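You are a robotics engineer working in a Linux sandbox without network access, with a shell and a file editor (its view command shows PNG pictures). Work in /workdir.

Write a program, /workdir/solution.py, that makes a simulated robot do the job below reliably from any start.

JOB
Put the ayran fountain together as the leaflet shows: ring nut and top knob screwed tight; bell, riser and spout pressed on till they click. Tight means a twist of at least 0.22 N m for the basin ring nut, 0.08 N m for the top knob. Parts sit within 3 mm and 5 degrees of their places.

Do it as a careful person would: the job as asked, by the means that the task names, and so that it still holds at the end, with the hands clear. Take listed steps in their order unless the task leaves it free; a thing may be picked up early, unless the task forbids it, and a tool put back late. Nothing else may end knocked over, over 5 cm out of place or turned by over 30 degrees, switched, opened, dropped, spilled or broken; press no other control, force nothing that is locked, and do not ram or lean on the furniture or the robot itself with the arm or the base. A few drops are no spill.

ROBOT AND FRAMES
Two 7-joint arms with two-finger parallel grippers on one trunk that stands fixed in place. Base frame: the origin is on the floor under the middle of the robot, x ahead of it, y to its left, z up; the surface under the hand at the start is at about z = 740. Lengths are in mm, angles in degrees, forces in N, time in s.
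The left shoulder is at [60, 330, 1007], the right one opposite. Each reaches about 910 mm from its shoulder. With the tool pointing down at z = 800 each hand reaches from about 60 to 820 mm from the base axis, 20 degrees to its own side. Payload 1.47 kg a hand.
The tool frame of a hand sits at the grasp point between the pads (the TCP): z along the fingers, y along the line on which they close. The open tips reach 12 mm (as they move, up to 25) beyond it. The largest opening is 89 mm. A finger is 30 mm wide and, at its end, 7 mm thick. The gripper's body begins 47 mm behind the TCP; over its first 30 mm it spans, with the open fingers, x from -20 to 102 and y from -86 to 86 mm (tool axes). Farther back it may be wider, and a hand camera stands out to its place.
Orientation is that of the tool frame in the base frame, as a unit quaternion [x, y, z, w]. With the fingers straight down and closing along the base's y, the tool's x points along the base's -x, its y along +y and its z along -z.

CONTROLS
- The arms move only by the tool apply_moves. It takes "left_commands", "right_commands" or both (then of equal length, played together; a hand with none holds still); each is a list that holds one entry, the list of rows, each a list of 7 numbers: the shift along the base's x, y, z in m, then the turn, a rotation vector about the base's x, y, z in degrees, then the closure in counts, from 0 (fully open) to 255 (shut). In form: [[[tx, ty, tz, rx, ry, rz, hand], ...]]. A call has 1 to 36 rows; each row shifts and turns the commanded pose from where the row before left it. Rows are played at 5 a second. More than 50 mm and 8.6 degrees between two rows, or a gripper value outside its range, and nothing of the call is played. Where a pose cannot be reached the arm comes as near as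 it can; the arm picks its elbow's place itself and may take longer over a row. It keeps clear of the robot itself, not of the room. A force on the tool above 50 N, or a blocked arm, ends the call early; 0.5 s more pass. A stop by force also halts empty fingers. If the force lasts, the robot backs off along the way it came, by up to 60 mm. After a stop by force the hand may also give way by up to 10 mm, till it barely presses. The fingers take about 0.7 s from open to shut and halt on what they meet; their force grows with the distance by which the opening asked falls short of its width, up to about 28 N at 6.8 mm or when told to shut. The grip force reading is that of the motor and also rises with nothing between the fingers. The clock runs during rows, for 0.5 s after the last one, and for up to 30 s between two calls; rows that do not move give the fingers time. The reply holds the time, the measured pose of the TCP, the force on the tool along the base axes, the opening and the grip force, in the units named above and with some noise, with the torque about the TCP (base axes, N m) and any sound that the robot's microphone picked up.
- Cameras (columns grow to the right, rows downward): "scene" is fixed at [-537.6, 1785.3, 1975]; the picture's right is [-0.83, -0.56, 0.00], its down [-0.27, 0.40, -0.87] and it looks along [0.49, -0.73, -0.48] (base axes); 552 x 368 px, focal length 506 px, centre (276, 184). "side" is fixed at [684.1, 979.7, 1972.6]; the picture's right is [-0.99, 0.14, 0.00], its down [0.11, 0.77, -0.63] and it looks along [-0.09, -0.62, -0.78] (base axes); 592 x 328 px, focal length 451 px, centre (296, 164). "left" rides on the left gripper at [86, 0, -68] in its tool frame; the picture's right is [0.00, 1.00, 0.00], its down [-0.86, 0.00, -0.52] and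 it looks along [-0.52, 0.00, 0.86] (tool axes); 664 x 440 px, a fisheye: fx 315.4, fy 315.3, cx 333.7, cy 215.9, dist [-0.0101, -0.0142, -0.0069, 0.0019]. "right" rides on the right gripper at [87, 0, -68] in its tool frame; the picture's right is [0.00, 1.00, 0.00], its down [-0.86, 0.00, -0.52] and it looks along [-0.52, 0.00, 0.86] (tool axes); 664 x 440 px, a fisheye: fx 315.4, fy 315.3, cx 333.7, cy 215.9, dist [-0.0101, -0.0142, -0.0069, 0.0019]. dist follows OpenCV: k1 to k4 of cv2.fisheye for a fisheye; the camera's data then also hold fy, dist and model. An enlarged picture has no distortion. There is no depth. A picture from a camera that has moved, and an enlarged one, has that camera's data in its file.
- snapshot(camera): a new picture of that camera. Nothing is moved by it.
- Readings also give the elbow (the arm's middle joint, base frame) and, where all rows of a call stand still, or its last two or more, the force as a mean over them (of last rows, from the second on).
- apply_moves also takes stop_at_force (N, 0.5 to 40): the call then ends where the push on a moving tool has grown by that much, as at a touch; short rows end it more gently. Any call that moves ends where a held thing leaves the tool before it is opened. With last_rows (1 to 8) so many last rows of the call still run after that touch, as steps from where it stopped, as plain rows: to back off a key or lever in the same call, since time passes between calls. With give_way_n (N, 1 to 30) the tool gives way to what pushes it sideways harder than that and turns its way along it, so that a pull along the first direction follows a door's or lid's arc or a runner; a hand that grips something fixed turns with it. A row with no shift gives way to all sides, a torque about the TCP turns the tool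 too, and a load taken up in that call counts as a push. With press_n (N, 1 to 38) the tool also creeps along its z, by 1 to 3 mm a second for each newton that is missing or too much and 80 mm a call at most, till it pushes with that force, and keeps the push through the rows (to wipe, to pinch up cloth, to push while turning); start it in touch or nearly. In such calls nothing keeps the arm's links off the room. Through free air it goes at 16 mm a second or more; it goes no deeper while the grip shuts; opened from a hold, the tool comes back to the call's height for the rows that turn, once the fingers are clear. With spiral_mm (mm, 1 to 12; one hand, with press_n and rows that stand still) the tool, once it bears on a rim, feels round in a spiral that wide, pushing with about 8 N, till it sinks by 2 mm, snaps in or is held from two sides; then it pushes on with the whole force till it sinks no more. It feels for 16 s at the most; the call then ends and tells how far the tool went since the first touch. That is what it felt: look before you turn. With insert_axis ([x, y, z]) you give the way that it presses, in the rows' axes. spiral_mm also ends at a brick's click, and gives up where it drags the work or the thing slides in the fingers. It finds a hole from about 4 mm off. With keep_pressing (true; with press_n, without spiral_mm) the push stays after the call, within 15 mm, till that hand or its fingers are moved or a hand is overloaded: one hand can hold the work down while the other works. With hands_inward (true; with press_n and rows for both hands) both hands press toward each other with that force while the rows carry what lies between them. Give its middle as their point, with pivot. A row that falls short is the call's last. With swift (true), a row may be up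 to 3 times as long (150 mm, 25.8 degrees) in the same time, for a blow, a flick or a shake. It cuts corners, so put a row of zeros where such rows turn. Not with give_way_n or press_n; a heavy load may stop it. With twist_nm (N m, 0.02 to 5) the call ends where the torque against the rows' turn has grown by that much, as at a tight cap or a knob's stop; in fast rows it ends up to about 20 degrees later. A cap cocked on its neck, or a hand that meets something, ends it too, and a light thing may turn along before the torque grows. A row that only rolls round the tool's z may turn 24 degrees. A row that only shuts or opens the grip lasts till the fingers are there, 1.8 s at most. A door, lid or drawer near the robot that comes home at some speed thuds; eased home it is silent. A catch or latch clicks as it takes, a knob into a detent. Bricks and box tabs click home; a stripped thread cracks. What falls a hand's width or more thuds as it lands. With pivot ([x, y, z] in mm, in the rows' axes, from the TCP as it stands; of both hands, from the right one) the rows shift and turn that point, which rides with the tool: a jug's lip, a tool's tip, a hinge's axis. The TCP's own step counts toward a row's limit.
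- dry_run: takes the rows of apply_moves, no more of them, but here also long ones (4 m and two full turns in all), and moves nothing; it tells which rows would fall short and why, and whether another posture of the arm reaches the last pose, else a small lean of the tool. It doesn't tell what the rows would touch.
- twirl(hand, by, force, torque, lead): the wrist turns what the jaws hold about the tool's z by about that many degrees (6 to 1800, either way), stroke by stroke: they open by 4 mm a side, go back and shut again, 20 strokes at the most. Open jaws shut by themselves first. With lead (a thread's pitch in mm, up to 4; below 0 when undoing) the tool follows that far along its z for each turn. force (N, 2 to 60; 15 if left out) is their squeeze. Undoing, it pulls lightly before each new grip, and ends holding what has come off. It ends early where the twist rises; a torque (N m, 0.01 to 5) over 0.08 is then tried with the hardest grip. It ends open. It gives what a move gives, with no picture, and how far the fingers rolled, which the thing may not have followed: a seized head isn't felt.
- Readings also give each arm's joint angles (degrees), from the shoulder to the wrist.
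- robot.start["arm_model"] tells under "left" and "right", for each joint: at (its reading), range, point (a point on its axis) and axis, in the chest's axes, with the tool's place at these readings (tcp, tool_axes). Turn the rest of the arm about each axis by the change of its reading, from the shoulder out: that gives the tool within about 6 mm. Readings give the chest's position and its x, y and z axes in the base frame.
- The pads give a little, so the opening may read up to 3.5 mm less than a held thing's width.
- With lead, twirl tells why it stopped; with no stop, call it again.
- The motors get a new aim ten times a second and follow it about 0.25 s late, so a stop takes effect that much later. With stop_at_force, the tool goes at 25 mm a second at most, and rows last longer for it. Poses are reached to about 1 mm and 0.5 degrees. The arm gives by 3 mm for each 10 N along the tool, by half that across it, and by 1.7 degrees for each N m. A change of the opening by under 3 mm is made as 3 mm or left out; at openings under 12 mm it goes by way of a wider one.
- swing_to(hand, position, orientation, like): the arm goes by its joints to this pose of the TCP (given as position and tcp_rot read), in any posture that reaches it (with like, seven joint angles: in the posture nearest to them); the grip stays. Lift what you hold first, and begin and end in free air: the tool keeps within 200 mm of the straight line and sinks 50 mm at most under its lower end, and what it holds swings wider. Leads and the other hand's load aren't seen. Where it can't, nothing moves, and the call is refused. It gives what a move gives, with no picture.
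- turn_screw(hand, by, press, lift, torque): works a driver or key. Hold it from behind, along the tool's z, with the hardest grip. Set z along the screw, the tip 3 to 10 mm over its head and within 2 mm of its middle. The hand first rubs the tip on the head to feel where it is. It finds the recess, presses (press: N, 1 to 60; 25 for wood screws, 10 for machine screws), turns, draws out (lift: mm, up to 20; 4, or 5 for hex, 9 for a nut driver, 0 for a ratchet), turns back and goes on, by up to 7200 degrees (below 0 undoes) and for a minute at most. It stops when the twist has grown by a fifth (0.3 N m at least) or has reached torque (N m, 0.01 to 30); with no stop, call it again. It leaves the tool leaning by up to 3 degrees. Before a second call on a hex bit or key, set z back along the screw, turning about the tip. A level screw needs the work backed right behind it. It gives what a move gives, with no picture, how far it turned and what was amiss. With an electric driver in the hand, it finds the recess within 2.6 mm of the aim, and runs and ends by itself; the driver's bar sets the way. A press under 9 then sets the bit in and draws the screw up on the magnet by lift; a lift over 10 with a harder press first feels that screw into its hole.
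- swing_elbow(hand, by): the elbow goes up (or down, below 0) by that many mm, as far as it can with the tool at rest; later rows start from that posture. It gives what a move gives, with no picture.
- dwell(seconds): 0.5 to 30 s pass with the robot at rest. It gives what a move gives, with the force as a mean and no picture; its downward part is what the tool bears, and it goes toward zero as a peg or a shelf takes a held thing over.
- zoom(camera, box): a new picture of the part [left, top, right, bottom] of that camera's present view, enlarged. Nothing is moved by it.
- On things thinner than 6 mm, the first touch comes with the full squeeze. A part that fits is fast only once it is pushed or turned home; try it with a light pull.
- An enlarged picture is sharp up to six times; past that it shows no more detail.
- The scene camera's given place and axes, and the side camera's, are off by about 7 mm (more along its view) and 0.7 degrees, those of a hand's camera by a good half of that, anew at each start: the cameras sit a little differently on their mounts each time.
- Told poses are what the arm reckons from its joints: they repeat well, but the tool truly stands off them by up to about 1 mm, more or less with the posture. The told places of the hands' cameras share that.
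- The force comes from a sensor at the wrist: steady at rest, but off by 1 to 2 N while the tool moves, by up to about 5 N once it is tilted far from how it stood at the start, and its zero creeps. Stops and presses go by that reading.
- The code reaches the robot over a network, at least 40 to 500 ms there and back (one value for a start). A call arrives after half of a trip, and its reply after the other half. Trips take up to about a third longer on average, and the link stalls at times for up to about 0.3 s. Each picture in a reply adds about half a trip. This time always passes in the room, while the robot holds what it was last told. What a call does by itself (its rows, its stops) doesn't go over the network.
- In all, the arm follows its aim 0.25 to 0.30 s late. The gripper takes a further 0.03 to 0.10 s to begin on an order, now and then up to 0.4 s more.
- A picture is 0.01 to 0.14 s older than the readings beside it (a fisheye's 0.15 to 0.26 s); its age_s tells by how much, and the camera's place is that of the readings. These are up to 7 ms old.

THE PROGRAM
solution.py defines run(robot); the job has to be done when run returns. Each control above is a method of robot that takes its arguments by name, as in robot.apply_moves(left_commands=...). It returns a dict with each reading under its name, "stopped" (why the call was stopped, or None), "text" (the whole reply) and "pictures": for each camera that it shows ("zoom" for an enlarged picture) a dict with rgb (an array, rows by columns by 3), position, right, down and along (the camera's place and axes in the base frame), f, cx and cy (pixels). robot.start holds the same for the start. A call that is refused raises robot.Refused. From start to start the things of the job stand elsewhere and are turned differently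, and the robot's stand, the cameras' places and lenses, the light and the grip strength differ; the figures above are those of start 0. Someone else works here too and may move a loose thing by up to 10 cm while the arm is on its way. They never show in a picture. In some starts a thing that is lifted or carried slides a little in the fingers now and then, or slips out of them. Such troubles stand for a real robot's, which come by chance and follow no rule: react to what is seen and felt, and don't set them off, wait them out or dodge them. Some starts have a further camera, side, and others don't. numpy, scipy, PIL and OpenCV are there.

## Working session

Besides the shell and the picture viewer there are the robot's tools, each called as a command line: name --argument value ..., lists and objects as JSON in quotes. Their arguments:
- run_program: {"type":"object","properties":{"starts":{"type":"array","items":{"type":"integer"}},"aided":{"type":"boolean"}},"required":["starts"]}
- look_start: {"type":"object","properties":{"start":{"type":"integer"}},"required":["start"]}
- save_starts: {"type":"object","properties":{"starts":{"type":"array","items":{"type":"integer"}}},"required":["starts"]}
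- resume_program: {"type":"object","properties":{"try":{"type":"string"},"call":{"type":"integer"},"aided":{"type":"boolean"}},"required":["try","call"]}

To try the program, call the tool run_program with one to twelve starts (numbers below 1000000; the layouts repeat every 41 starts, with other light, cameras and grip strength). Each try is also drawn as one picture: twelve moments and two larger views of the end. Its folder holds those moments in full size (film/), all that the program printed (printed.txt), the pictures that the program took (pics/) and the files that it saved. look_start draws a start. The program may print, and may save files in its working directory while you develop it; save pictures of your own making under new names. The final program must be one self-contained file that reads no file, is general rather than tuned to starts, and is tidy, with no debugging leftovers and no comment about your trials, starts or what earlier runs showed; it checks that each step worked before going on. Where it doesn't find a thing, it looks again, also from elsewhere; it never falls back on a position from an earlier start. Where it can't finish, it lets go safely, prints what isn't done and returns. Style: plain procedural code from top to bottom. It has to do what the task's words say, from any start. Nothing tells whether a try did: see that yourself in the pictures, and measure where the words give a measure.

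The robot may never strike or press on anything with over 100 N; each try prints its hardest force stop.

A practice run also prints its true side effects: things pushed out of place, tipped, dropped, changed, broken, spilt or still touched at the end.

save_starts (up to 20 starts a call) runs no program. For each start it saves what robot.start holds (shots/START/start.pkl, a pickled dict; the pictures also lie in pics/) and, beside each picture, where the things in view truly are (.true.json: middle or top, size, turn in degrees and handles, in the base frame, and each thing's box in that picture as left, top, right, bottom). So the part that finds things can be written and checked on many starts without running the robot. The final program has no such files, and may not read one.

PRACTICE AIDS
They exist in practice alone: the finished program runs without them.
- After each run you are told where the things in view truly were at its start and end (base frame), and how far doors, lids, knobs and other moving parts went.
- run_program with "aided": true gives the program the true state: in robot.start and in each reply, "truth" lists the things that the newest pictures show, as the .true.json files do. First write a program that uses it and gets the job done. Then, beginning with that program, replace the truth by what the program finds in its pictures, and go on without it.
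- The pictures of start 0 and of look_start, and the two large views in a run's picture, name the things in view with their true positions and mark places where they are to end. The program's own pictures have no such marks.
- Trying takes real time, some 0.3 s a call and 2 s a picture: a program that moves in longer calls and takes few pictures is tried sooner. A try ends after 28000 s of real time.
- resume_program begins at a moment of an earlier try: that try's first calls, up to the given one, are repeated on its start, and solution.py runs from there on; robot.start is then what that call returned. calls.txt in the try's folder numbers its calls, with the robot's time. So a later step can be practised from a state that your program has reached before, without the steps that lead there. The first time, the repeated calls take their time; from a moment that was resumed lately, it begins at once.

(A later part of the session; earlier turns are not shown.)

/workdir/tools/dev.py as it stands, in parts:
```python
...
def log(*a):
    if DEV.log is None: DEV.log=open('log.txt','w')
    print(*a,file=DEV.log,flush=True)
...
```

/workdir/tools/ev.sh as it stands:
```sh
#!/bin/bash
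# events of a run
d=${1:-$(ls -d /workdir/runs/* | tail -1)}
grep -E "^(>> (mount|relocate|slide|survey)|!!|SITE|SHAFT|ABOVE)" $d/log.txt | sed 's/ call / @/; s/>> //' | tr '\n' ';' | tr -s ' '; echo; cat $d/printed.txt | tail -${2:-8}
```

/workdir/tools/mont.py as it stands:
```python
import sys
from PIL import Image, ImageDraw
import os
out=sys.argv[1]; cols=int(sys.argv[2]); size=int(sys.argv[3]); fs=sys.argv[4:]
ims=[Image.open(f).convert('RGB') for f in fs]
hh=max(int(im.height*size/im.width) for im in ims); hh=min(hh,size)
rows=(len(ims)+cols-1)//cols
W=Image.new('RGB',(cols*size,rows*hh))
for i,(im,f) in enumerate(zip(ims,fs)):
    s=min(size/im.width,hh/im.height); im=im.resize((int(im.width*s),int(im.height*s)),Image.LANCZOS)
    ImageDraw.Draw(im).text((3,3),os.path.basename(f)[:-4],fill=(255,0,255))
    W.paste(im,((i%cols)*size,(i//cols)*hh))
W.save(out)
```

```bash
cd /workdir; cat > tools/lg.sh <<'E'
#!/bin/bash
# lg.sh dir fromcall tocall [width]: compact log
d=$(ls -d /workdir/runs/*$1* | tail -1)
awk -v n=${2:-0} -v m=${3:-99999} '($1+0>=n){on=1} ($1+0>m){exit} on' $d/log.txt | grep -v '^CMP\|^== ' | sed -e "s/'stop_at_force'/saf/; s/, /,/g; s/  */ /g; s/ E \[[^]]*\]//; s/ apply / /; s/'//g; s/ | *$//; s/ T \[[^]]*,\([^],]*\)\]/ Tz\1/" | if [ -z "$J" ]; then sed 's/ J \[[^]]*\]//'; else cat; fi | cut -c1-${4:-250}
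E
J=1 tools/lg.sh 037_start49 108 116 | head -14; echo; J=1 tools/lg.sh 037_start42 284 293 | head -16; echo; grep -n "missed" -B8 runs/037_start46/log.txt | head -1; tools/lg.sh 037_start46 0 9999 | grep "missed" -B7 | head -20
```

```text
151-114 FIT look_closely ['gasket'] 0.94 at [613.1 -37.6 740.1] moved [-0.9  0.7  0.5] [ 0. -0.  0.]
115 t247 l 1 [613.9,-38.1,823.9] F [0.9,-0.7,0.0] Tz0.0 w 71.5 g 0.1
116 t249 l 4 [613.2,-37.5,792.9] F [0.7,-0.8,0.2] Tz0.0 w 71.5 g 0.0
117 t251 l {saf: 6} 7 [613.4,-37.3,764.4] F [0.9,-0.5,0.3] Tz0.0 w 71.5 g 0.0
118 t253 l 1 [613.1,-37.6,764.7] F [0.8,-0.6,-0.2] Tz0.0 w 48.3 g 4.0
119 t254 l 3 [613.1,-37.6,764.7] F [0.6,-0.3,0.1] Tz0.0 w 48.3 g 3.3
120 t255 l 1 [613.2,-37.6,764.7] F [0.6,-0.4,0.1] Tz0.0 w 72.3 g 0.1
121 t257 l 4 [613.4,-37.9,824.5] F [0.6,-0.5,-0.1] Tz0.0 w 72.3 g 0.1
!! pick Trouble the fingers missed the gasket
--
152 t316 l 1 [614.1,-39.1,824.1] F [0.6,-0.8,0.2] Tz0.0 w 72.0 g 0.0
153 t318 l 4 [613.1,-37.9,793.4] F [0.6,-0.7,0.0] Tz-0.01 w 72.0 g 0.0
154 t320 l {saf: 6} 7 [613.4,-37.7,763.9] F [0.7,-0.9,0.3] Tz0.01 w 72.0 g 0.1
155 t322 l 1 [613.4,-37.8,764.2] F [0.1,-0.6,0.6] Tz0.0 w 48.3 g 3.5
156 t323 l 3 [613.4,-37.8,764.2] F [0.6,-0.7,0.3] Tz0.0 w 48.3 g 3.8
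157 t324 l 1 [613.4,-37.8,764.2] F [0.7,-0.9,0.0] Tz0.01 w 72.3 g 0.0
158 t326 l 5 [613.5,-37.6,824.8] F [0.4,-0.6,0.0] Tz-0.01 w 72.3 g 0.1
!! pick Trouble the fingers missed the gasket
--
189 t385 l 1 [612.4,-38.8,825.0] F [0.3,-0.7,0.2] Tz0.0 w 72.0 g 0.0
190 t386 l 4 [613.8,-38.0,792.6] F [0.5,-0.6,0.1] Tz0.0 w 72.0 g 0.2
```

```bash
cd /workdir; tools/lg.sh 037_start71 0 9999 | grep "missed" -B4 | tail -12; tools/lg.sh 037_start71 0 9999 | grep "mount gasket" -A14 | tail -8;  echo; tools/lg.sh 037_start71 0 9999 | grep "is not fast" -B24 | head -28
```

```text
--
223 t349 r 1 [500.0,-268.2,764.2] F [0.1,0.0,0.3] Tz0.01 w 48.7 g 0.1
224 t350 r 3 [500.0,-268.2,764.2] F [0.1,0.0,0.3] Tz0.01 w 48.7 g 0.0
225 t352 r 1 [500.0,-268.2,764.2] F [0.2,-0.1,0.2] Tz0.0 w 72.0 g 0.1
226 t353 r 5 [499.9,-267.7,824.4] F [-0.1,0.0,-0.2] Tz0.0 w 72.0 g 0.1
!! pick Trouble the fingers missed the gasket
--
335 t552 l 1 [443.2,-267.7,764.2] F [-0.4,0.5,0.7] Tz0.01 w 49.3 g 5.4
336 t553 l 3 [443.2,-267.7,764.2] F [-0.4,0.6,0.8] Tz0.01 w 49.3 g 4.8
337 t554 l 1 [443.2,-267.7,764.2] F [-0.6,0.7,0.6] Tz0.01 w 72.0 g 0.0
338 t556 l 5 [442.8,-267.8,824.0] F [-0.4,0.4,0.0] Tz0.0 w 72.0 g 0.0
!! pick Trouble the fingers missed the gasket
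367 t605 l {saf: 6} 7 [442.9,-267.3,764.6] F [-0.1,0.0,0.2] Tz0.02 w 72.0 g 0.0
368 t606 l 1 [443.0,-267.2,765.1] F [-0.7,1.0,1.6] Tz0.02 w 48.7 g 9.5
369 t607 l 3 [443.2,-267.7,764.2] F [-0.1,0.4,0.3] Tz0.01 w 50.1 g 3.5
370 t609 l 6 [443.0,-267.7,809.6] F [-0.2,0.4,0.1] Tz0.0 w 50.1 g 3.9
>> set_on gasket call 370
371 t613 l 15 [532.5,-56.2,885.0] F [0.2,0.2,0.0] Tz0.01 w 50.1 g 3.7
372 FIT look_in_hand [gasket] 0.84 at [533. -56.4 860.7] moved [ 0.6 -0.2 -0.4] [-0.1 -0. -0.1]
372 FIT look_in_hand [gasket] 0.84 at [533. -56.5 860.7] moved [ 0.7 -0.2 -0.4] [-0. 0. -0.1]

562 t1107 l 11 [520.2,218.9,1070.1] F [0.1,0.9,-0.4] Tz-0.01 w 28.0 g 28.1
563 t1110 swing l {to: [520.2,218.9,1070.1]} [520.2,219.0,1069.3] F [-0.2,0.6,-0.2] Tz0.02 w 28.0 g 27.7
564 t1114 l 18 [530.9,-60.0,1014.8] F [0.4,0.7,-0.3] Tz0.01 w 28.0 g 27.8
565 FIT look_in_hand [spout] 0.80 at [530.3 -59.5 977.9] moved [ 0.1 -0.1 -0. ] [-0. 0.2 -0.2]
565 FIT look_in_hand [spout] 0.80 at [530.3 -59.5 977.9] moved [ 0. -0.1 -0.1] [0.1 0.1 0.4]
566 FIT look_at_host [riser] 0.66 at [551.1 -73.5 848.3] moved [ 0.2 -0.2 0.3] [-0. -0. 0.]
567 t1116 l 4 [551.5,-73.7,1001.9] F [0.2,0.6,0.1] Tz0.02 w 28.0 g 27.9
568 t1118 l {saf: 5} 7 [552.2,-75.2,981.3] F [0.1,0.2,-0.1] Tz0.02 w 28.0 g 27.7
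569 t1119 l 3 [552.0,-74.1,980.9] F [0.3,0.7,-0.3] Tz0.01 w 28.0 g 27.5
>> lower spout call 569
570 t1122 l {saf: 6} 9 [551.4,-74.3,963.3] F [-0.3,0.5,1.3] Tz0.02 w 28.0 g 27.9 | stopped in row 9 (left hand): TOUCH
ABOVE 0.4
571 t1124 l {press_n: 20,give_way_n: 1.5} 8 [551.3,-74.0,962.3] F [-0.9,1.2,17.8] Tz0.02 w 28.0 g 28.1
572 t1125 swing l {to: [551.3,-74.0,962.3]} [551.2,-73.9,962.6] F [0.0,0.2,1.1] Tz0.02 w 28.0 g 27.7
573 t1127 l {press_n: 26,give_way_n: 1.5} 8 [552.1,-74.6,952.3] F [-0.8,0.9,18.4] Tz0.02 w 28.0 g 27.7
574 t1128 swing l {to: [552.1,-74.6,952.3]} [552.0,-74.6,952.5] F [-0.5,0.9,1.3] Tz0.01 w 28.0 g 28.0
575 t1130 l {press_n: 33,give_way_n: 1.5} 8 [553.3,-75.4,929.2] F [0.5,0.9,17.8] Tz0.03 w 27.7 g 28.1
576 t1131 swing l {to: [553.3,-75.4,929.2]} [553.2,-75.1,929.3] F [-0.3,1.0,1.9] Tz0.02 w 27.7 g 28.0
577 t1132 l {saf: 6} 6 [553.2,-75.7,934.8] F [-0.3,0.4,-0.2] Tz0.01 w 27.7 g 28.0
578 t1134 l {saf: 6} 5 [553.2,-74.8,930.0] F [0.3,0.1,0.0] Tz0.01 w 27.7 g 27.6
579 t1135 l 1 [553.2,-74.8,930.1] F [0.4,0.3,0.7] Tz0.01 w 44.5 g 0.2
580 t1137 l 8 [550.9,-72.8,994.3] F [0.1,0.6,0.4] Tz0.0 w 44.5 g 0.0
>> check_seat spout call 580
581 FIT check_seat [spout] 0.86 at [551. -73.4 926.7] moved [-0.1 0.1 -8.3] [-0.2 -0.2 -0.6]
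!! mount Trouble the spout is not fast
--
602 FIT look_in_hand [spout] 0.77 at [529.1 -58.7 978.9] moved [-0. -0.1 -0.6] [-0. 0.1 0.2]
603 FIT look_at_host [riser] 0.86 at [550.9 -73.4 848.8] moved [ 1. -0.7 0.8] [0. 0. 0.]
```

```bash
cd /workdir; for s in 42 46 49 65 71 74; do d=runs/037_start$s; echo $s $(stat -c %y $(ls -tr $d/o_* | head -1) | cut -c12-19) $(stat -c %y $d/log.txt | cut -c12-19); done; J=1 tools/lg.sh 037_start49 | grep -m1 "^!!" -B5; J=1 tools/lg.sh 037_start42 | grep -m1 "^!!" -B5; echo; J=1 tools/lg.sh 037_start49 | grep -E "^[0-9]+ t[0-9]+ l" | awk '{print $1,$(NF-0),$5,$6}' | sed 's/ F$//' | awk 'NR%2==0' | cut -c1-70 | tr '\n' ';'
```

```text
42 16:54:03 17:13:53
46 16:54:49 17:15:55
49 16:54:46 17:00:18
65 16:54:05 18:29:58
71 16:54:05 17:28:27
74 16:54:04 17:09:32
86 t177 l 1 [530.1,-2.8,764.6] F [0.1,0.1,0.2] Tz0.0 w 50.0 g 3.9 J [171,-54,-124,98,-52,58,36]
87 t178 l 3 [530.1,-2.8,764.6] F [-0.1,-0.3,0.2] Tz0.0 w 50.0 g 2.9 J [171,-54,-124,98,-52,58,36]
88 t180 l 6 [530.4,-2.3,809.3] F [0.1,-0.1,-0.1] Tz-0.01 w 50.0 g 3.3 J [168,-50,-120,98,-49,62,35]
>> set_on gasket call 88
89 t183 l 13 [530.4,-2.3,1070.3] F [0.0,-0.2,-0.3] Tz0.0 w 50.0 g 3.3 J [172,-38,-109,70,-36,95,25]
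!! set_on Refused it found no way there; nothing moved
250 t689 r 1 [456.4,88.8,767.7] F [0.1,0.5,-0.2] Tz-0.01 w 27.5 g 27.1 J [-91,-51,128,99,47,55,45]
251 t690 r 3 [456.4,88.8,767.7] F [0.1,0.5,-0.3] Tz-0.01 w 27.5 g 28.4 J [-91,-51,128,99,47,55,45]
252 t693 r 6 [456.2,88.5,813.4] F [0.0,0.5,-1.2] Tz-0.01 w 27.5 g 28.1 J [-88,-47,124,99,44,59,47]
>> hand_over spout call 252
253 t697 r 13 [456.7,88.6,1069.2] F [0.3,0.3,-1.4] Tz-0.01 w 27.5 g 27.8 J [-91,-35,114,71,31,92,56]
!! hand_over Refused it found no way there; nothing moved

4 [-17,-45,2,136,1,90,-2] [300.2,389.5,1080.5];32 [10,9,4,93,16,75,-80] [570.1,143.5,1061.4];35 [24,52,-9,66,8,53,0] [742.0,107.3,828.1];37 [23,60,-8,62,8,49,0] 6} 7;39 [23,60,-8,62,8,49,0] [752.4,103.7,770.4];41 [45,37,-24,97,7,45,67] [621.5,96.2,810.4];44 TOUCH 3} 12;46 [46,35,-24,96,5,49,68] [614.5,88.3,834.6];48 [20,47,10,76,5,29,-24] [733.1,-30.8,868.2];51 [20,53,10,71,5,28,-24] [743.2,-42.0,839.9];53 [22,59,9,64,4,29,-24] [753.3,-52.5,815.6];55 [22,55,9,64,4,33,-23] [753.3,-51.8,861.2];57 [66,15,-35,126,-33,40,103] [522.8,137.1,855.2];60 TOUCH 3} 12;62 [71,12,-36,126,-33,45,105] [501.0,113.6,870.9];80 [55,-64,-34,132,-31,105,44] [300.2,390.5,1080.3];83 [169,-46,-122,99,-44,61,32] [530.8,-1.9,824.8];85 [171,-54,-125,98,-52,58,36] 6} 7;87 [171,-54,-124,98,-52,58,36] [530.1,-2.8,764.6];89 [172,-38,-109,70,-36,95,25] [530.4,-2.3,1070.3];91 [172,-38,-109,70,-36,95,25] [530.4,-2.3,1070.2];93 [172,-38,-109,70,-36,95,25] [530.4,-2.3,1070.2];95 [172,-38,-109,70,-36,95,25] [530.4,-2.3,1070.2];97 [172,-38,-109,70,-36,95,25] [530.3,-2.3,1070.2];99 [172,-38,-109,70,-36,95,25] [530.4,-2.3,1070.2];101 [172,-38,-109,70,-36,95,25] [530.4,-2.3,1070.2];
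```

```bash
cd /workdir; tools/ev.sh runs/037_start65 0 | cut -c1-1500; tools/lg.sh 037_start65 | grep -n "heard" | cut -c1-220; tools/lg.sh 037_start65 | grep -m1 "slipped" -B6;  tools/lg.sh 037_start65 | grep -m1 "missed the bell" -B8; tools/lg.sh 037_start65 | grep -m1 "riser does not" -B6
```

```text
survey @8;relocate impeller @34;relocate dish @49;!! relocate Trouble the dish slipped out of the fingers;survey @62;relocate dish @86;SITE [411. 234. 740.] yaw 0;mount gasket @102;ABOVE 1.4;mount basin @123;ABOVE -0.2;mount ring nut @141;ABOVE 5.5;mount impeller @167;SHAFT yaw -1.1;ABOVE -1.0;mount bell @187;!! pick Trouble the fingers missed the bell;survey @201;SITE [411. 235. 740.] yaw -1;mount bell @220;ABOVE 0.9;mount riser @240;!! hand_over Trouble the riser does not sit in the fingers as it should;survey @263;SITE [411. 235. 740.] yaw -1;mount riser @279;ABOVE 11.8;ABOVE -0.2;mount dish @321;ABOVE -0.3;mount spout @342;ABOVE 1.3;mount knob @381;ABOVE 4.9;!! mount Trouble the knob is not fast;survey @637;SITE [410. 235. 740.] yaw -1;mount knob @648;!! mount Trouble the knob is not fast;survey @762;SITE [410. 235. 740.] yaw -1;mount knob @773;!! mount Trouble the knob is not fast;survey @896;SITE [411. 235. 740.] yaw -1;mount knob @907;!! mount Trouble the knob is not fast;survey @1027;SITE [411. 235. 740.] yaw -1;mount knob @1038;!! mount Trouble the knob is not fast;survey @1150;SITE [411. 235. 740.] yaw -1;mount knob @1161;!! mount Trouble the knob is not fast;survey @1281;SITE [410. 235. 740.] yaw -1;mount knob @1292;!! pick Trouble the fingers missed the knob;
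287:236 t578 l {press_n: 20,give_way_n: 1.5} 8 [410.6,234.7,873.7] F [-3.1,0.4,20.0] Tz0.0 w 25.2 g 27.5 | heard: snap
387:317 t742 l {press_n: 20,give_way_n: 1.5} 8 [411.1,234.7,910.9] F [-2.1,0.7,18.9] Tz-0.02 w 16.3 g 28.4 | heard: snap
463:377 t852 l {press_n: 26,give_way_n: 1.5} 8 [412.8,233.9,947.8] F [-0.9,-1.0,17.1] Tz-0.02 w 27.1 g 26.0 | heard: snap
523:426 t944 l {saf: 6} 8 [410.9,234.7,984.0] F [-0.2,-0.1,-1.7] Tz0.01 w 22.1 g 27.8 | heard: pop / stopped in row 6 (left hand): TOUCH
525:427 t945 l 1 [410.6,234.8,985.1] F [0.1,0.0,-0.2] Tz0.01 w 33.6 g 0.1 | heard: snap
534:436 t974 swing l {to: [410.5,235.0,982.7]} [410.1,235.1,982.4] F [-0.6,0.5,-0.2] Tz0.03 w 22.3 g 28.0 | heard: pop
54 t98 r 1 [737.3,-241.2,835.4] F [0.2,0.1,-0.3] Tz0.0 w 44.9 g 0.0
55 t99 r 4 [737.1,-240.8,802.7] F [0.3,0.0,-0.4] Tz0.0 w 44.9 g 0.0
56 t101 r {saf: 6} 7 [736.7,-240.6,775.5] F [0.1,-0.2,-0.2] Tz0.0 w 44.9 g 0.2
57 t102 r 1 [736.8,-240.6,775.7] F [0.3,0.0,-0.5] Tz0.0 w 24.7 g 28.7
58 t104 r 3 [736.8,-240.6,775.7] F [0.1,-0.2,-0.3] Tz0.01 w 24.7 g 27.8
59 t105 r 6 [737.3,-240.7,820.5] F [0.4,-0.2,-0.7] Tz-0.01 w 0.0 g 22.3 | stopped in row 6 (right hand): the held thing left the tool
!! relocate Trouble the dish slipped out of the fingers
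191 t498 l 1 [591.6,90.5,871.6] F [-0.2,0.0,-0.1] Tz-0.01 w 46.1 g 0.0
192 t499 l 4 [592.4,91.6,840.1] F [0.0,0.3,0.0] Tz-0.01 w 46.1 g 0.0
193 t500 l 3 [591.5,90.6,839.9] F [-0.1,0.0,-0.1] Tz-0.01 w 46.1 g 0.1
194 t502 l {saf: 6} 7 [591.8,90.3,811.7] F [0.1,0.3,0.2] Tz-0.02 w 46.1 g 0.0
195 t504 l 1 [591.9,90.5,811.5] F [0.0,0.4,-0.1] Tz-0.02 w 0.0 g 22.6
196 t505 l 3 [591.9,90.5,811.6] F [0.0,0.1,0.2] Tz0.0 w 0.0 g 23.3
197 t506 l 1 [591.9,90.5,811.6] F [-0.1,0.3,-0.1] Tz-0.01 w 46.3 g 0.1
198 t508 l 5 [590.9,90.9,872.3] F [-0.1,-0.1,-0.2] Tz-0.03 w 46.3 g 0.0
!! pick Trouble the fingers missed the bell
249 t598 r 3 [524.7,-163.5,767.1] F [0.4,0.4,-0.8] Tz-0.01 w 16.3 g 27.7
250 t600 r 6 [524.1,-163.2,812.1] F [0.3,0.5,-1.0] Tz-0.01 w 16.3 g 27.6
>> hand_over riser call 250
251 t608 r 32 [520.1,120.0,899.8] F [0.1,0.3,-0.9] Tz-0.01 w 16.3 g 27.9
252 FIT look_in_hand [riser] 0.20 at [519.2 116.1 883.1] moved [-0.2 -0.8 0.1] [ 0. 0.3 -0.3]
252 FIT look_in_hand [riser] 0.17 at [520. 116. 879.6] moved [-2.7 0. 2.5] [ -0. -16.4 -0.3]
!! hand_over Trouble the riser does not sit in the fingers as it should
```

```bash
cd /workdir
sed -i 's/ T \\\[\[^\]\]\*,\\(\[^\],\]\*\\)\\\]\/ Tz\\1\//XX/' tools/lg.sh; J=1 tools/lg.sh 037_start65 372 378 200;  J=1 tools/lg.sh 037_start65 414 441 200; grep -E "^(42[2-9]|43[0-6]) t" runs/037_start65/log.txt | grep -o "^[0-9]* \|T \[[^]]*\]" | tr '\n' ' '; python3 tools/mont.py /tmp/m.png 3 520 runs/037_start65/o_252_* runs/037_start65/o_42[0-4]_*
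```

```text
424  T [-0.02, -0.05, 0.0] 425  T [-0.04, -0.04, -0.01] 426  T [-0.02, -0.07, 0.01] 427  T [-0.01, 0.0, 0.01] 428  T [-0.03, -0.01, 0.01] 429  T [-0.05, 0.1, -0.02] 430  T [-0.02, -0.01, 0.01] 431  T [-0.04, -0.04, 0.02] 432  T [-0.04, -0.04, 0.01] 433  T [-0.09, -0.08, 0.01] 434  T [-0.03, 0.1, -0.01] 435  T [-0.07, -0.03, 0.01] 436  T [0.0, -0.06, 0.03] sed: -e expression #1, char 100: unterminated 's' command
sed: -e expression #1, char 100: unterminated 's' command
```

View /tmp/m.png

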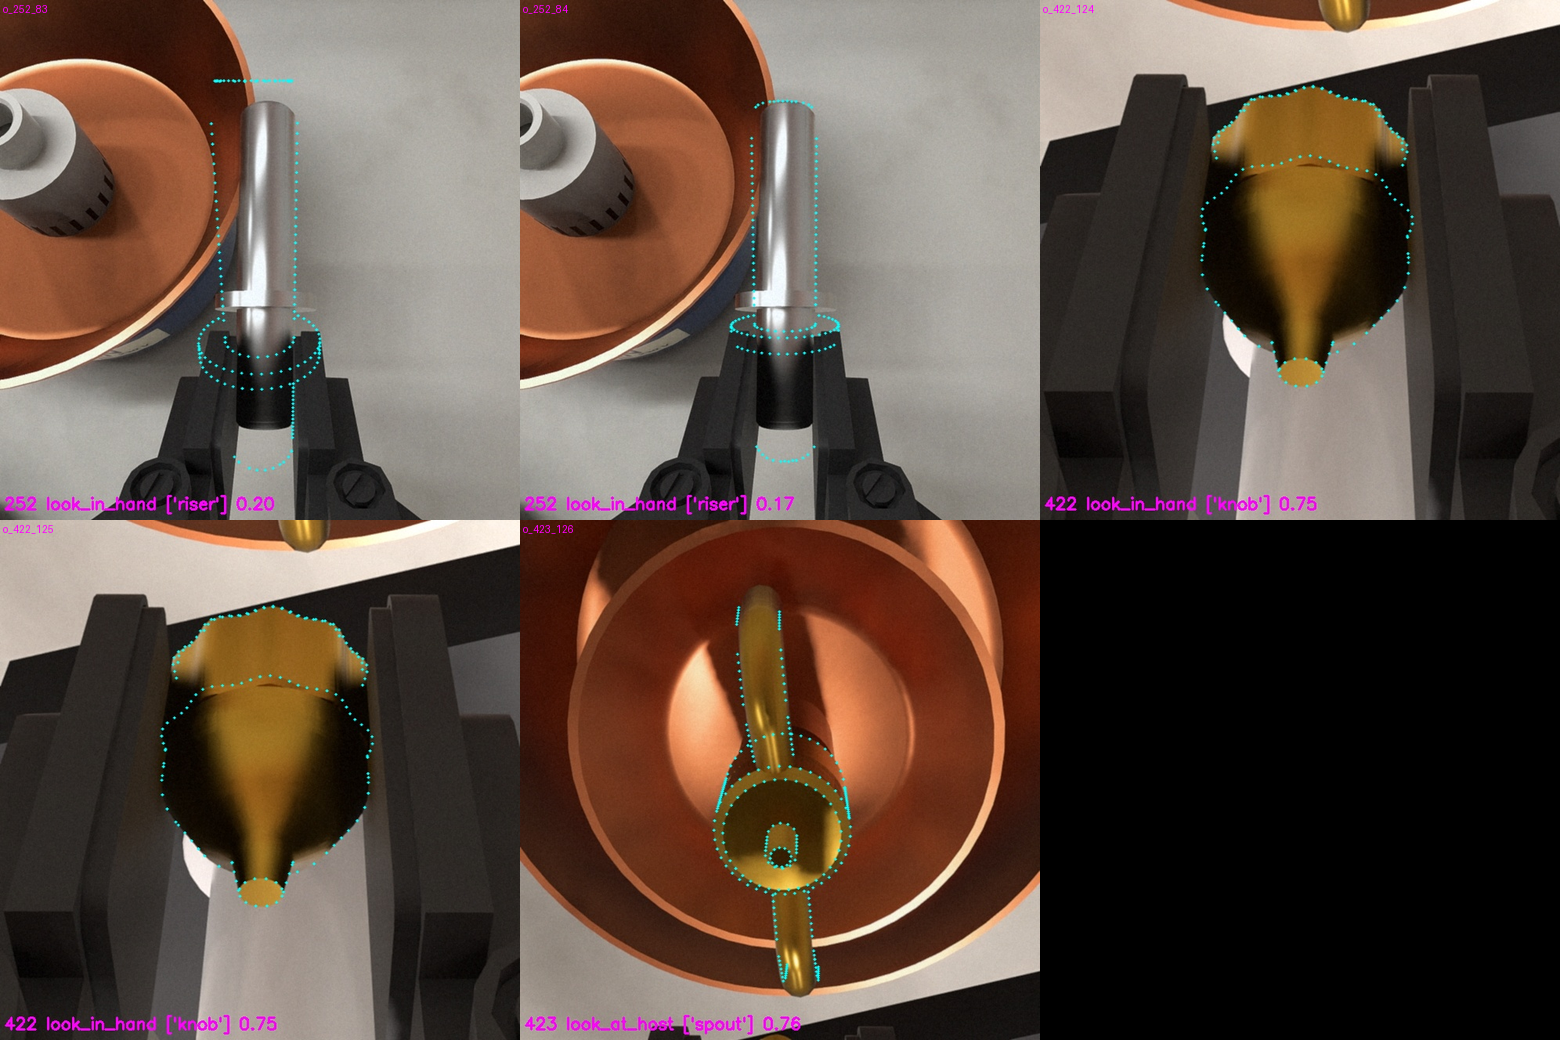

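```bash
cd /workdir; ls; wc -l src/*.py tools/*; cat tools/lg.sh; cat tools/b.sh; cat tools/ev.sh
```

```text
pics
runs
shots
solution.py
src
start0
tools
   115 src/10_const.py
    82 src/20_geom.py
   145 src/30_motion.py
   221 src/40_vision.py
    50 src/50_camera.py
   226 src/60_plan.py
   257 src/70_handle.py
    91 src/75_survey.py
   294 src/80_build.py
   125 src/xlib.py
     5 tools/b.sh
    86 tools/dev.py
     4 tools/ev.sh
    31 tools/fing.py
    78 tools/geo.py
    42 tools/geo1.py
    83 tools/geo2.py
    17 tools/handgrid.py
    24 tools/lay.py
     4 tools/lg.sh
     2 tools/mk.sh
    13 tools/mont.py
     4 tools/ov.sh
    49 tools/shape.py
    12 tools/summ.py
    15 tools/top.py
    14 tools/truth.py
  2089 total
#!/bin/bash
# lg.sh dir fromcall tocall [width]: compact log
d=$(ls -d /workdir/runs/*$1* | tail -1)
awk -v n=${2:-0} -v m=${3:-99999} '($1+0>=n){on=1} ($1+0>m){exit} on' $d/log.txt | grep -v '^CMP\|^== ' | sed -e "s/'stop_at_force'/saf/; s/, /,/g; s/  */ /g; s/ E \[[^]]*\]//; s/ apply / /; s/'//g; s/ | *$//; s/XX" | if [ -z "$J" ]; then sed 's/ J \[[^]]*\]//'; else cat; fi | cut -c1-${4:-250}
#!/bin/bash
# build solution.py from the modules; with + the dev harness and stdin are appended
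cd /workdir; cat src/[1-9]*.py > solution.py
if [ "$1" = "+" ]; then cat tools/dev.py - >> solution.py; fi
python3 -c "import ast;ast.parse(open('/workdir/solution.py').read())"
#!/bin/bash
# events of a run
d=${1:-$(ls -d /workdir/runs/* | tail -1)}
grep -E "^(>> (mount|relocate|slide|survey)|!!|SITE|SHAFT|ABOVE)" $d/log.txt | sed 's/ call / @/; s/>> //' | tr '\n' ';' | tr -s ' '; echo; cat $d/printed.txt | tail -${2:-8}
```

```bash
cd /workdir; cat src/10_const.py src/20_geom.py src/30_motion.py
```

```text
"""Put the ayran fountain together as its leaflet shows.

The parts are found and measured by fitting their outlines to the pictures of the
hand cameras.  The left hand builds; the right hand fetches what the left cannot
reach and turns the parts that lie on their sides.  Lengths are in mm, angles in
degrees, forces in N, and a pose is a 4 x 4 matrix in the robot's base frame.
"""
from itertools import product
from types import SimpleNamespace

import cv2
import numpy as np
from scipy.spatial import cKDTree
from scipy.spatial.transform import Rotation

TABLE = 740.0
X, Y, Z = np.eye(3)
BUILDER, HELPER = "left", "right"
SIDE = {"left": 1, "right": -1}

# ---------------------------------------------------------------- the things
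# The leaflet's origin is the middle of its lower edge; its sheet leans back along this direction.
UP_THE_SHEET = np.array([np.sin(0.5), 0, np.cos(0.5)])

# A thing's z axis is the fountain's axis and its origin the middle of its underside.
# "profile" is its half section as (radius, height); "rods" are (from, to, radius),
# repeated "fold" times round the axis; a rod without thickness is a plain edge.
# "lobes" are the number and depth of the ribs round it, and "spins" the turns about its axis
# that a fit tries out.
# "grip" is the thickness between the pads and the stretch of the axis that they may cover.
# "seat" is the height of the underside in the finished fountain, "host" the part that takes
# it, and "entry" how far above its seat it meets that part.  A part either "clicks" home, or
# has a "thread" (its length, and the twist in N m to tighten it with), or just rests there.
# "lying" is the tilt of the axis and the height of the origin for a part on its side, and
# "share" the height up to which the helper's fingers may cover it when they hand it over.
THINGS = {
    "base": dict(
        profile=[(0, 0), (85, 0), (85, 48), (83, 50), (74, 50), (74, 59), (66, 59), (66, 50),
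                 (14, 50), (14, 78.4), (12.2, 82.4), (3.5, 82.4), (3.5, 96), (0, 96)],
        colour="blue", grip=(28, 61, 78), seat=0),
    "shaft": dict(
        profile=[(0, 82), (2.9, 82), (2.9, 95.5), (0, 95.5)],
        rods=[((2.8, -2.5, 96), (2.8, 2.5, 96), 0), ((3, -2.5, 82.5), (3, 2.5, 82.5), 0),
              ((2.8, 2.8, 83), (2.8, 2.8, 95), 0)],
        fold=4),
    "gasket": dict(
        profile=[(15.8, 0), (26, 0), (26, 9), (15.8, 9), (14.6, 7.8), (14.6, 1.2)],
        colour="red", grip=(52, 0, 9), seat=50, host="base", entry=32.4),
    "basin": dict(
        profile=[(15, 0), (79, 0), (105.3, 59.2), (101, 59.5), (80.4, 4.1), (15, 2.9)],
        colour="copper", grip=(4, 0, 60), seat=59, host="base", entry=23.4),
    "ring nut": dict(
        profile=[(15.5, 0), (20.1, 0), (20.4, 0.3), (20.4, 15.6), (20.1, 15.9), (15.5, 15.9), (14.5, 14.9), (14.5, 1)],
        lobes=(12, 0.55), spins=(0, 7.5, 15, 22.5), colour="black", grip=(42.6, 1, 15.7),
        seat=62.5, host="base", entry=20, thread=(6, 0.3)),
    "impeller": dict(
        profile=[(0, 0), (8.5, 0), (8.5, 17), (7.5, 18), (0, 18)],
        rods=[((3.4, -3.4, 18.1), (3.4, 3.4, 18.1), 0), ((19, -1.5, 8.7), (19, 1.5, 8.7), 0),
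              ((9, 1.5, 8.7), (19, 1.5, 8.7), 0), ((9, -1.5, 8.7), (19, -1.5, 8.7), 0)],
        fold=4, colour="green", grip=(17, 8.7, 17), seat=82.5, host="base", entry=13.5),
    "bell": dict(
        profile=[(22, 0), (26.5, 0), (26.5, 45), (13, 45), (13, 61), (10, 61), (8.6, 59.6),
                 (8.6, 45), (0, 45), (0, 42), (22, 42)],
        colour="grey", grip=(26, 45, 61), seat=62.5, host="impeller", entry=38, clicks=True),
    "riser": dict(
        profile=[(6.9, 0), (7.2, 0), (8.3, 1.5), (8.3, 32), (14.5, 32), (14.5, 36), (8.3, 36), (8.3, 90),
                 (7.2, 92), (6.9, 92)],
        colour="grey", grip=(16.4, 36, 72), seat=108, host="bell", entry=16, clicks=True,
        lying=(96.5, 18.2), share=29),
    "dish": dict(
        profile=[(8.9, 0), (35.7, 0), (55.5, 21.5), (53, 21.5), (34.5, 2.5), (12.5, 2.5), (12.5, 31.6),
                 (10.1, 31.6), (8.9, 30.4)],
        colour="copper", grip=(25, 9, 31), seat=144, host="riser", entry=56),
    "spout": dict(
        profile=[(9.9, 0), (14, 0), (14, 24), (12, 26), (3, 26), (3, 34.5), (2, 36), (0, 36), (0, 14),
                 (8.6, 14), (8.6, 1.3)],
        rods=[((0, 14, 21.2), (0, 24.5, 27.2), 3.9), ((0, 26, 27.8), (0, 36.3, 24.6), 3.9),
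              ((0, 38.6, 21), (0, 41, 10), 3.9)],
        fold=2, spins=range(-28, 29, 7), colour="brass", grip=(28, 0, 26), seat=186, host="riser", entry=14, clicks=True,
        lying=(90, 14), share=10),
    "knob": dict(
        profile=[(4.3, 0), (10.1, 0), (10.6, 0.5), (10.6, 11.5), (10.5, 16), (7, 21), (3, 24.1), (2, 28), (0, 28),
                 (0, 10), (3.3, 10), (3.3, 1)],
        lobes=(10, 0.4), spins=(0, 9, 18, 27), colour="brass", grip=(22.8, 0, 12),
        seat=212, host="spout", entry=10, thread=(6, 0.12), lying=(90, 11.3), share=5),
    "stand": dict(
        profile=[(0, 3), (14, 3), (14, 21), (10.2, 21), (9.2, 20), (9.2, 4), (0, 4)],
        rods=[((35, -35, 3), (35, 0, 3), 0), ((35, 0, 3), (35, 35, 3), 0)],
        fold=4, colour="grey"),
    "leaflet": dict(
        profile=[],
        rods=[(w * UP_THE_SHEET - 210 * Y, w * UP_THE_SHEET + 210 * Y, 0) for w in (0, 7, 95)]
        + [(y * Y, y * Y + 150 * UP_THE_SHEET, 0) for y in (-210, -201, -100.5, 0, 100.5, 201, 210)]),
}
ORDER = ["gasket", "basin", "ring nut", "impeller", "bell", "riser", "dish", "spout", "knob"]
SEARCH_ORDER = ["leaflet", "base", "basin", "dish", "gasket", "impeller", "spout", "knob", "ring nut", "stand",
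                "bell", "riser"]
LOOKOUTS = [(HELPER, 570, -80), (HELPER, 570, -330), (BUILDER, 570, 80), (BUILDER, 570, 330),
            (BUILDER, 440, 200), (BUILDER, 640, 220), (HELPER, 440, -200), (HELPER, 640, -220)]
FAIR, SURE = 0.3, 0.55
HUES = {"red": 2, "copper": 18, "brass": 41, "green": 133, "blue": 219}

# Straight stretches of the open fingers' outline as the hand's own camera sees it (tool frame).
FINGER_EDGES = [((9.2, 44.6, 11.38), (-9.5, 44.6, 11.38)), ((-15.2, 44.6, 4.9), (-15.2, 44.6, -23.7)),
                ((13, 51.5, 12.2), (13, 48, 12.2)), ((15, 51.8, 7.7), (15, 51.8, -4.7)),
                ((8, 58, -2.4), (8, 58, -22.5)), ((7, 65.78, -34.8), (7, 71.81, -40.99))]
OPEN = 88.8

job = SimpleNamespace()


class Trouble(Exception):
    """A step did not go as planned."""


# ------------------------------------------------------------------ geometry
def unit(v):
    return v / np.linalg.norm(v, axis=-1, keepdims=True)


def dot(a, b):
    return (a * b).sum(-1, keepdims=True)


def pose(position=(0, 0, 0), axes=np.eye(3)):
    result = np.eye(4)
    result[:3, :3], result[:3, 3] = axes, position
    return result


def turn(axis, degrees):
    return pose(axes=Rotation.from_rotvec(np.multiply(axis, degrees), degrees=True).as_matrix())


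def aimed(position, z, x):
    """The pose with this z axis and its x axis as near to x as can be."""
    z = unit(np.asarray(z, float))
    x = unit(x - z * (x @ z))
    return pose(position, np.c_[x, np.cross(z, x), z])


def inverse(frame):
    return pose(-frame[:3, 3] @ frame[:3, :3], frame[:3, :3].T)


def carry(frame, points):
    """Points given in a frame (or in each of a stack of frames), in the frame's parent."""
    return np.asarray(points) @ np.swapaxes(frame[..., :3, :3], -1, -2) + (
        frame[:3, 3] if frame.ndim == 2 else frame[:, None, :3, 3])


def shifted(frame, shift):
    return pose(shift) @ frame


def apart(a, b):
    return np.linalg.norm(a[:3, 3] - b[:3, 3])


def turn_between(a, b):
    """The rotation vector that takes pose a's axes to pose b's."""
    return Rotation.from_matrix(b[:3, :3] @ a[:3, :3].T).as_rotvec(degrees=True)


def angle(a, b):
    return np.degrees(np.arccos(np.clip(dot(a, b)[..., 0], -1, 1)))


def heading(v):
    return np.degrees(np.arctan2(v[1], v[0]))


def height(name):
    return max((z for _, z in THINGS[name]["profile"]), default=0)


def middle(name, frame):
    return carry(frame, Z * height(name) / 2)


def rods_of(name):
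    fold = THINGS[name].get("fold", 1)
    return [(carry(turn(Z, 360 * k / fold), a), carry(turn(Z, 360 * k / fold), b), radius)
            for k in range(fold) for a, b, radius in THINGS[name].get("rods", [])]


def resting(name, spot, yaw, lying):
    """The pose of a thing that stands or lies on the spot with its middle over it."""
    tilt, rise = THINGS[name]["lying"] if lying else (0, 0)
    frame = turn(Z, yaw) @ turn(Y, tilt)
    return shifted(frame, [*(spot[:2] - middle(name, frame)[:2]), spot[2] + rise])


def lies(frame):
    return abs(frame[2, 2]) < 0.5


# ------------------------------------------------------------------ the arms
def call(control, **arguments):
    reply = getattr(job.robot, control)(**arguments)
    if "left_position" in reply:
        job.reading = reply
    job.sprung = job.sprung or "pop" in reply["text"]
    return reply


def tool(hand):
    return pose(job.reading[hand + "_position"], Rotation.from_quat(job.reading[hand + "_tcp_rot"]).as_matrix())


def width(hand):
    return job.reading[hand + "_gripper_width"]


def tip(opening):
    """How far the finger tips reach beyond the TCP."""
    return np.sqrt(50 ** 2 - (opening / 2 - 11) ** 2) - 25


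def hand_boxes(opening):
    """The hand as boxes (low corner, high corner) in its tool frame."""
    inner, end = opening / 2, tip(opening)
    knuckle = 53 + 0.37 * opening
    finger = [((-15, inner, end - 42), (15, inner + 7.5, end)), ((-8, inner, end - 45), (8, inner + 14, end - 11)),
              ((-14, inner, end - 62), (14, inner + 22, end - 39)), ((-8, inner, end - 95), (8, knuckle, end - 56))]
    mirrored = [((a[0], -b[1], a[2]), (b[0], -a[1], b[2])) for a, b in finger]
    body = [((-24, -51, -90), (24, 51, -47)), ((-38, -51, -185), (38, 51, -90)), ((-48, -51, -260), (48, 51, -185)),
            ((-56, -20, -120), (-30, 20, -83)), ((40, -14, -100), (106, 14, -66))]
    return np.array(finger + mirrored + body, float)


def posture(hand, positions, along):
    """The elbow-up arm that has its TCP at these positions and its tool along these directions.

    Returns the wrist, its distance from the shoulder, the forearm's direction, and the
    direction across the tool from which the last joint counts its roll.
    """
    flange = positions - 247 * along - job.shoulder[hand]
    forearm = unit(flange * (1, 1, 0))
    for _ in range(4):
        outward = unit(forearm - along * dot(forearm, along))
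        wrist = flange - 76 * outward
        stretch = np.linalg.norm(wrist, axis=-1, keepdims=True)
        dip = np.arccos(np.clip((stretch ** 2 + 351.2 ** 2 - 297.7 ** 2) / (2 * stretch * 351.2), -1, 1)) + 0.222
        line = wrist / stretch
        forearm = line * np.cos(dip) - unit(Z - line * line[..., 2:]) * np.sin(dip)
    return wrist + job.shoulder[hand], stretch[..., 0], forearm, outward


def roll_of(hand, frames):
    outward = posture(hand, frames[..., :3, 3], frames[..., :3, 2])[3]
    return np.degrees(np.arctan2(dot(outward, frames[..., :3, 1]), dot(outward, frames[..., :3, 0])))[..., 0]


def strain(hand, frames):
    """How near the poses bring the arm to its limits; it cannot be relied on from 1 up."""
    _, stretch, forearm, _ = posture(hand, frames[..., :3, 3], frames[..., :3, 2])
    bend = angle(forearm, frames[..., :3, 2])
    nearness = [(stretch - 590) / 50, (260 - stretch) / 50, (40 - bend) / 20, (bend - 105) / 20,
                (np.abs(roll_of(hand, frames)) - 105) / 40]
    return np.clip(np.max(nearness, axis=0), 0, None)


def rolled(hand, position, along, roll):
    """The tool pose with the last joint at about this roll; at 0 the camera is on the far side."""
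    return aimed(position, along, posture(hand, position, along)[3]) @ turn(Z, -roll)


def glide(hand, start, goal, first_roll):
    """Poses along a straight line, turning the way that the last joint allows."""
    last_roll = roll_of(hand, goal)
    span = max(np.linalg.norm(goal[:3, 3] - start[:3, 3]) / 28,
               (abs(last_roll - first_roll) + angle(start[:3, 2], goal[:3, 2])) / 5)
    parts = np.linspace(0, 1, int(span) + 3)[1:]
    parts = 0.5 * parts + 0.25 * (1 - np.cos(np.pi * parts))
    blends = [start + t * (goal - start) for t in parts]
    return [rolled(hand, blend[:3, 3], unit(blend[:3, 2]), first_roll + t * (last_roll - first_roll))
            for t, blend in zip(parts, blends)]


def present_roll(hand):
    joint = job.reading[hand + "_joint angles"][6] * SIDE[hand]
    roll = roll_of(hand, tool(hand))
    return roll + 360 * round((joint - roll) / 360)


def elbow_up_joints(hand):
    """Roughly the joint angles that hold the tool where it is with the elbow on top."""
    frame, joints = tool(hand), job.reading[hand + "_joint angles"]
    wrist, _, forearm, _ = posture(hand, frame[:3, 3], frame[:3, 2])
    ahead = unit((wrist - job.shoulder[hand]) * (1, 1, 0))
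    aside, elbow = np.cross(Z, ahead), wrist - 351.2 * forearm - job.shoulder[hand]
    lean = heading((elbow[2], elbow @ ahead)) - 5
    twist = heading((frame[:3, 2] @ np.cross(aside, forearm), frame[:3, 2] @ aside))
    return (-SIDE[hand] * heading(ahead), lean, 0, joints[3], -SIDE[hand] * twist, joints[5],
            SIDE[hand] * roll_of(hand, frame))


def rows_through(hand, frames, longest=40):
    rows = []
    for a, b in zip([tool(hand), *frames], frames):
        shift, rotation = b[:3, 3] - a[:3, 3], turn_between(a, b)
        count = int(max(np.linalg.norm(shift) / longest, np.linalg.norm(rotation) / 8.4)) + 1
        rows += [[*(shift / 1000 / count), *(rotation / count)]] * count
    return rows


def play(hand, rows, rest=0, **options):
    """Play rows of shift and turn, then rest for some rows; returns the last reply."""
    rows = [[*map(float, row), job.closure[hand]] for row in rows + [[0] * 6] * rest]
    for first in range(0, len(rows), 36):
        reply = call("apply_moves", **{hand + "_commands": [rows[first:first + 36]]}, **options)
        if reply["stopped"]:
            break
    return reply


def line(hand, goal, step=20, rest=1, **options):
    return play(hand, rows_through(hand, [goal], step), rest, **options)


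def settle(hand, goal, tolerance=0.45):
    """Work the last bit of error out of the tool's pose; the joints stick a little."""
    for _ in range(5):
        error = np.r_[goal[:3, 3] - tool(hand)[:3, 3], turn_between(tool(hand), goal)]
        if np.linalg.norm(error * (1, 1, 0.5, 0.6, 0.6, 0.2)) < tolerance:
            return
        play(hand, [list(0.7 * error * (1e-3, 1e-3, 1e-3, 1, 1, 1))], 2)


def swing(hand, goal, joints):
    """Go to the goal by the joints, in the posture nearest to these angles."""
    call("swing_to", hand=hand, position=goal[:3, 3].tolist(), like=[float(joint) for joint in joints],
         orientation=Rotation.from_matrix(goal[:3, :3]).as_quat().tolist())


def set_opening(hand, opening):
    job.closure[hand] = int(np.clip(round((OPEN - opening) / 0.349), 0, 255))
    play(hand, [], 1)
    return width(hand)
```

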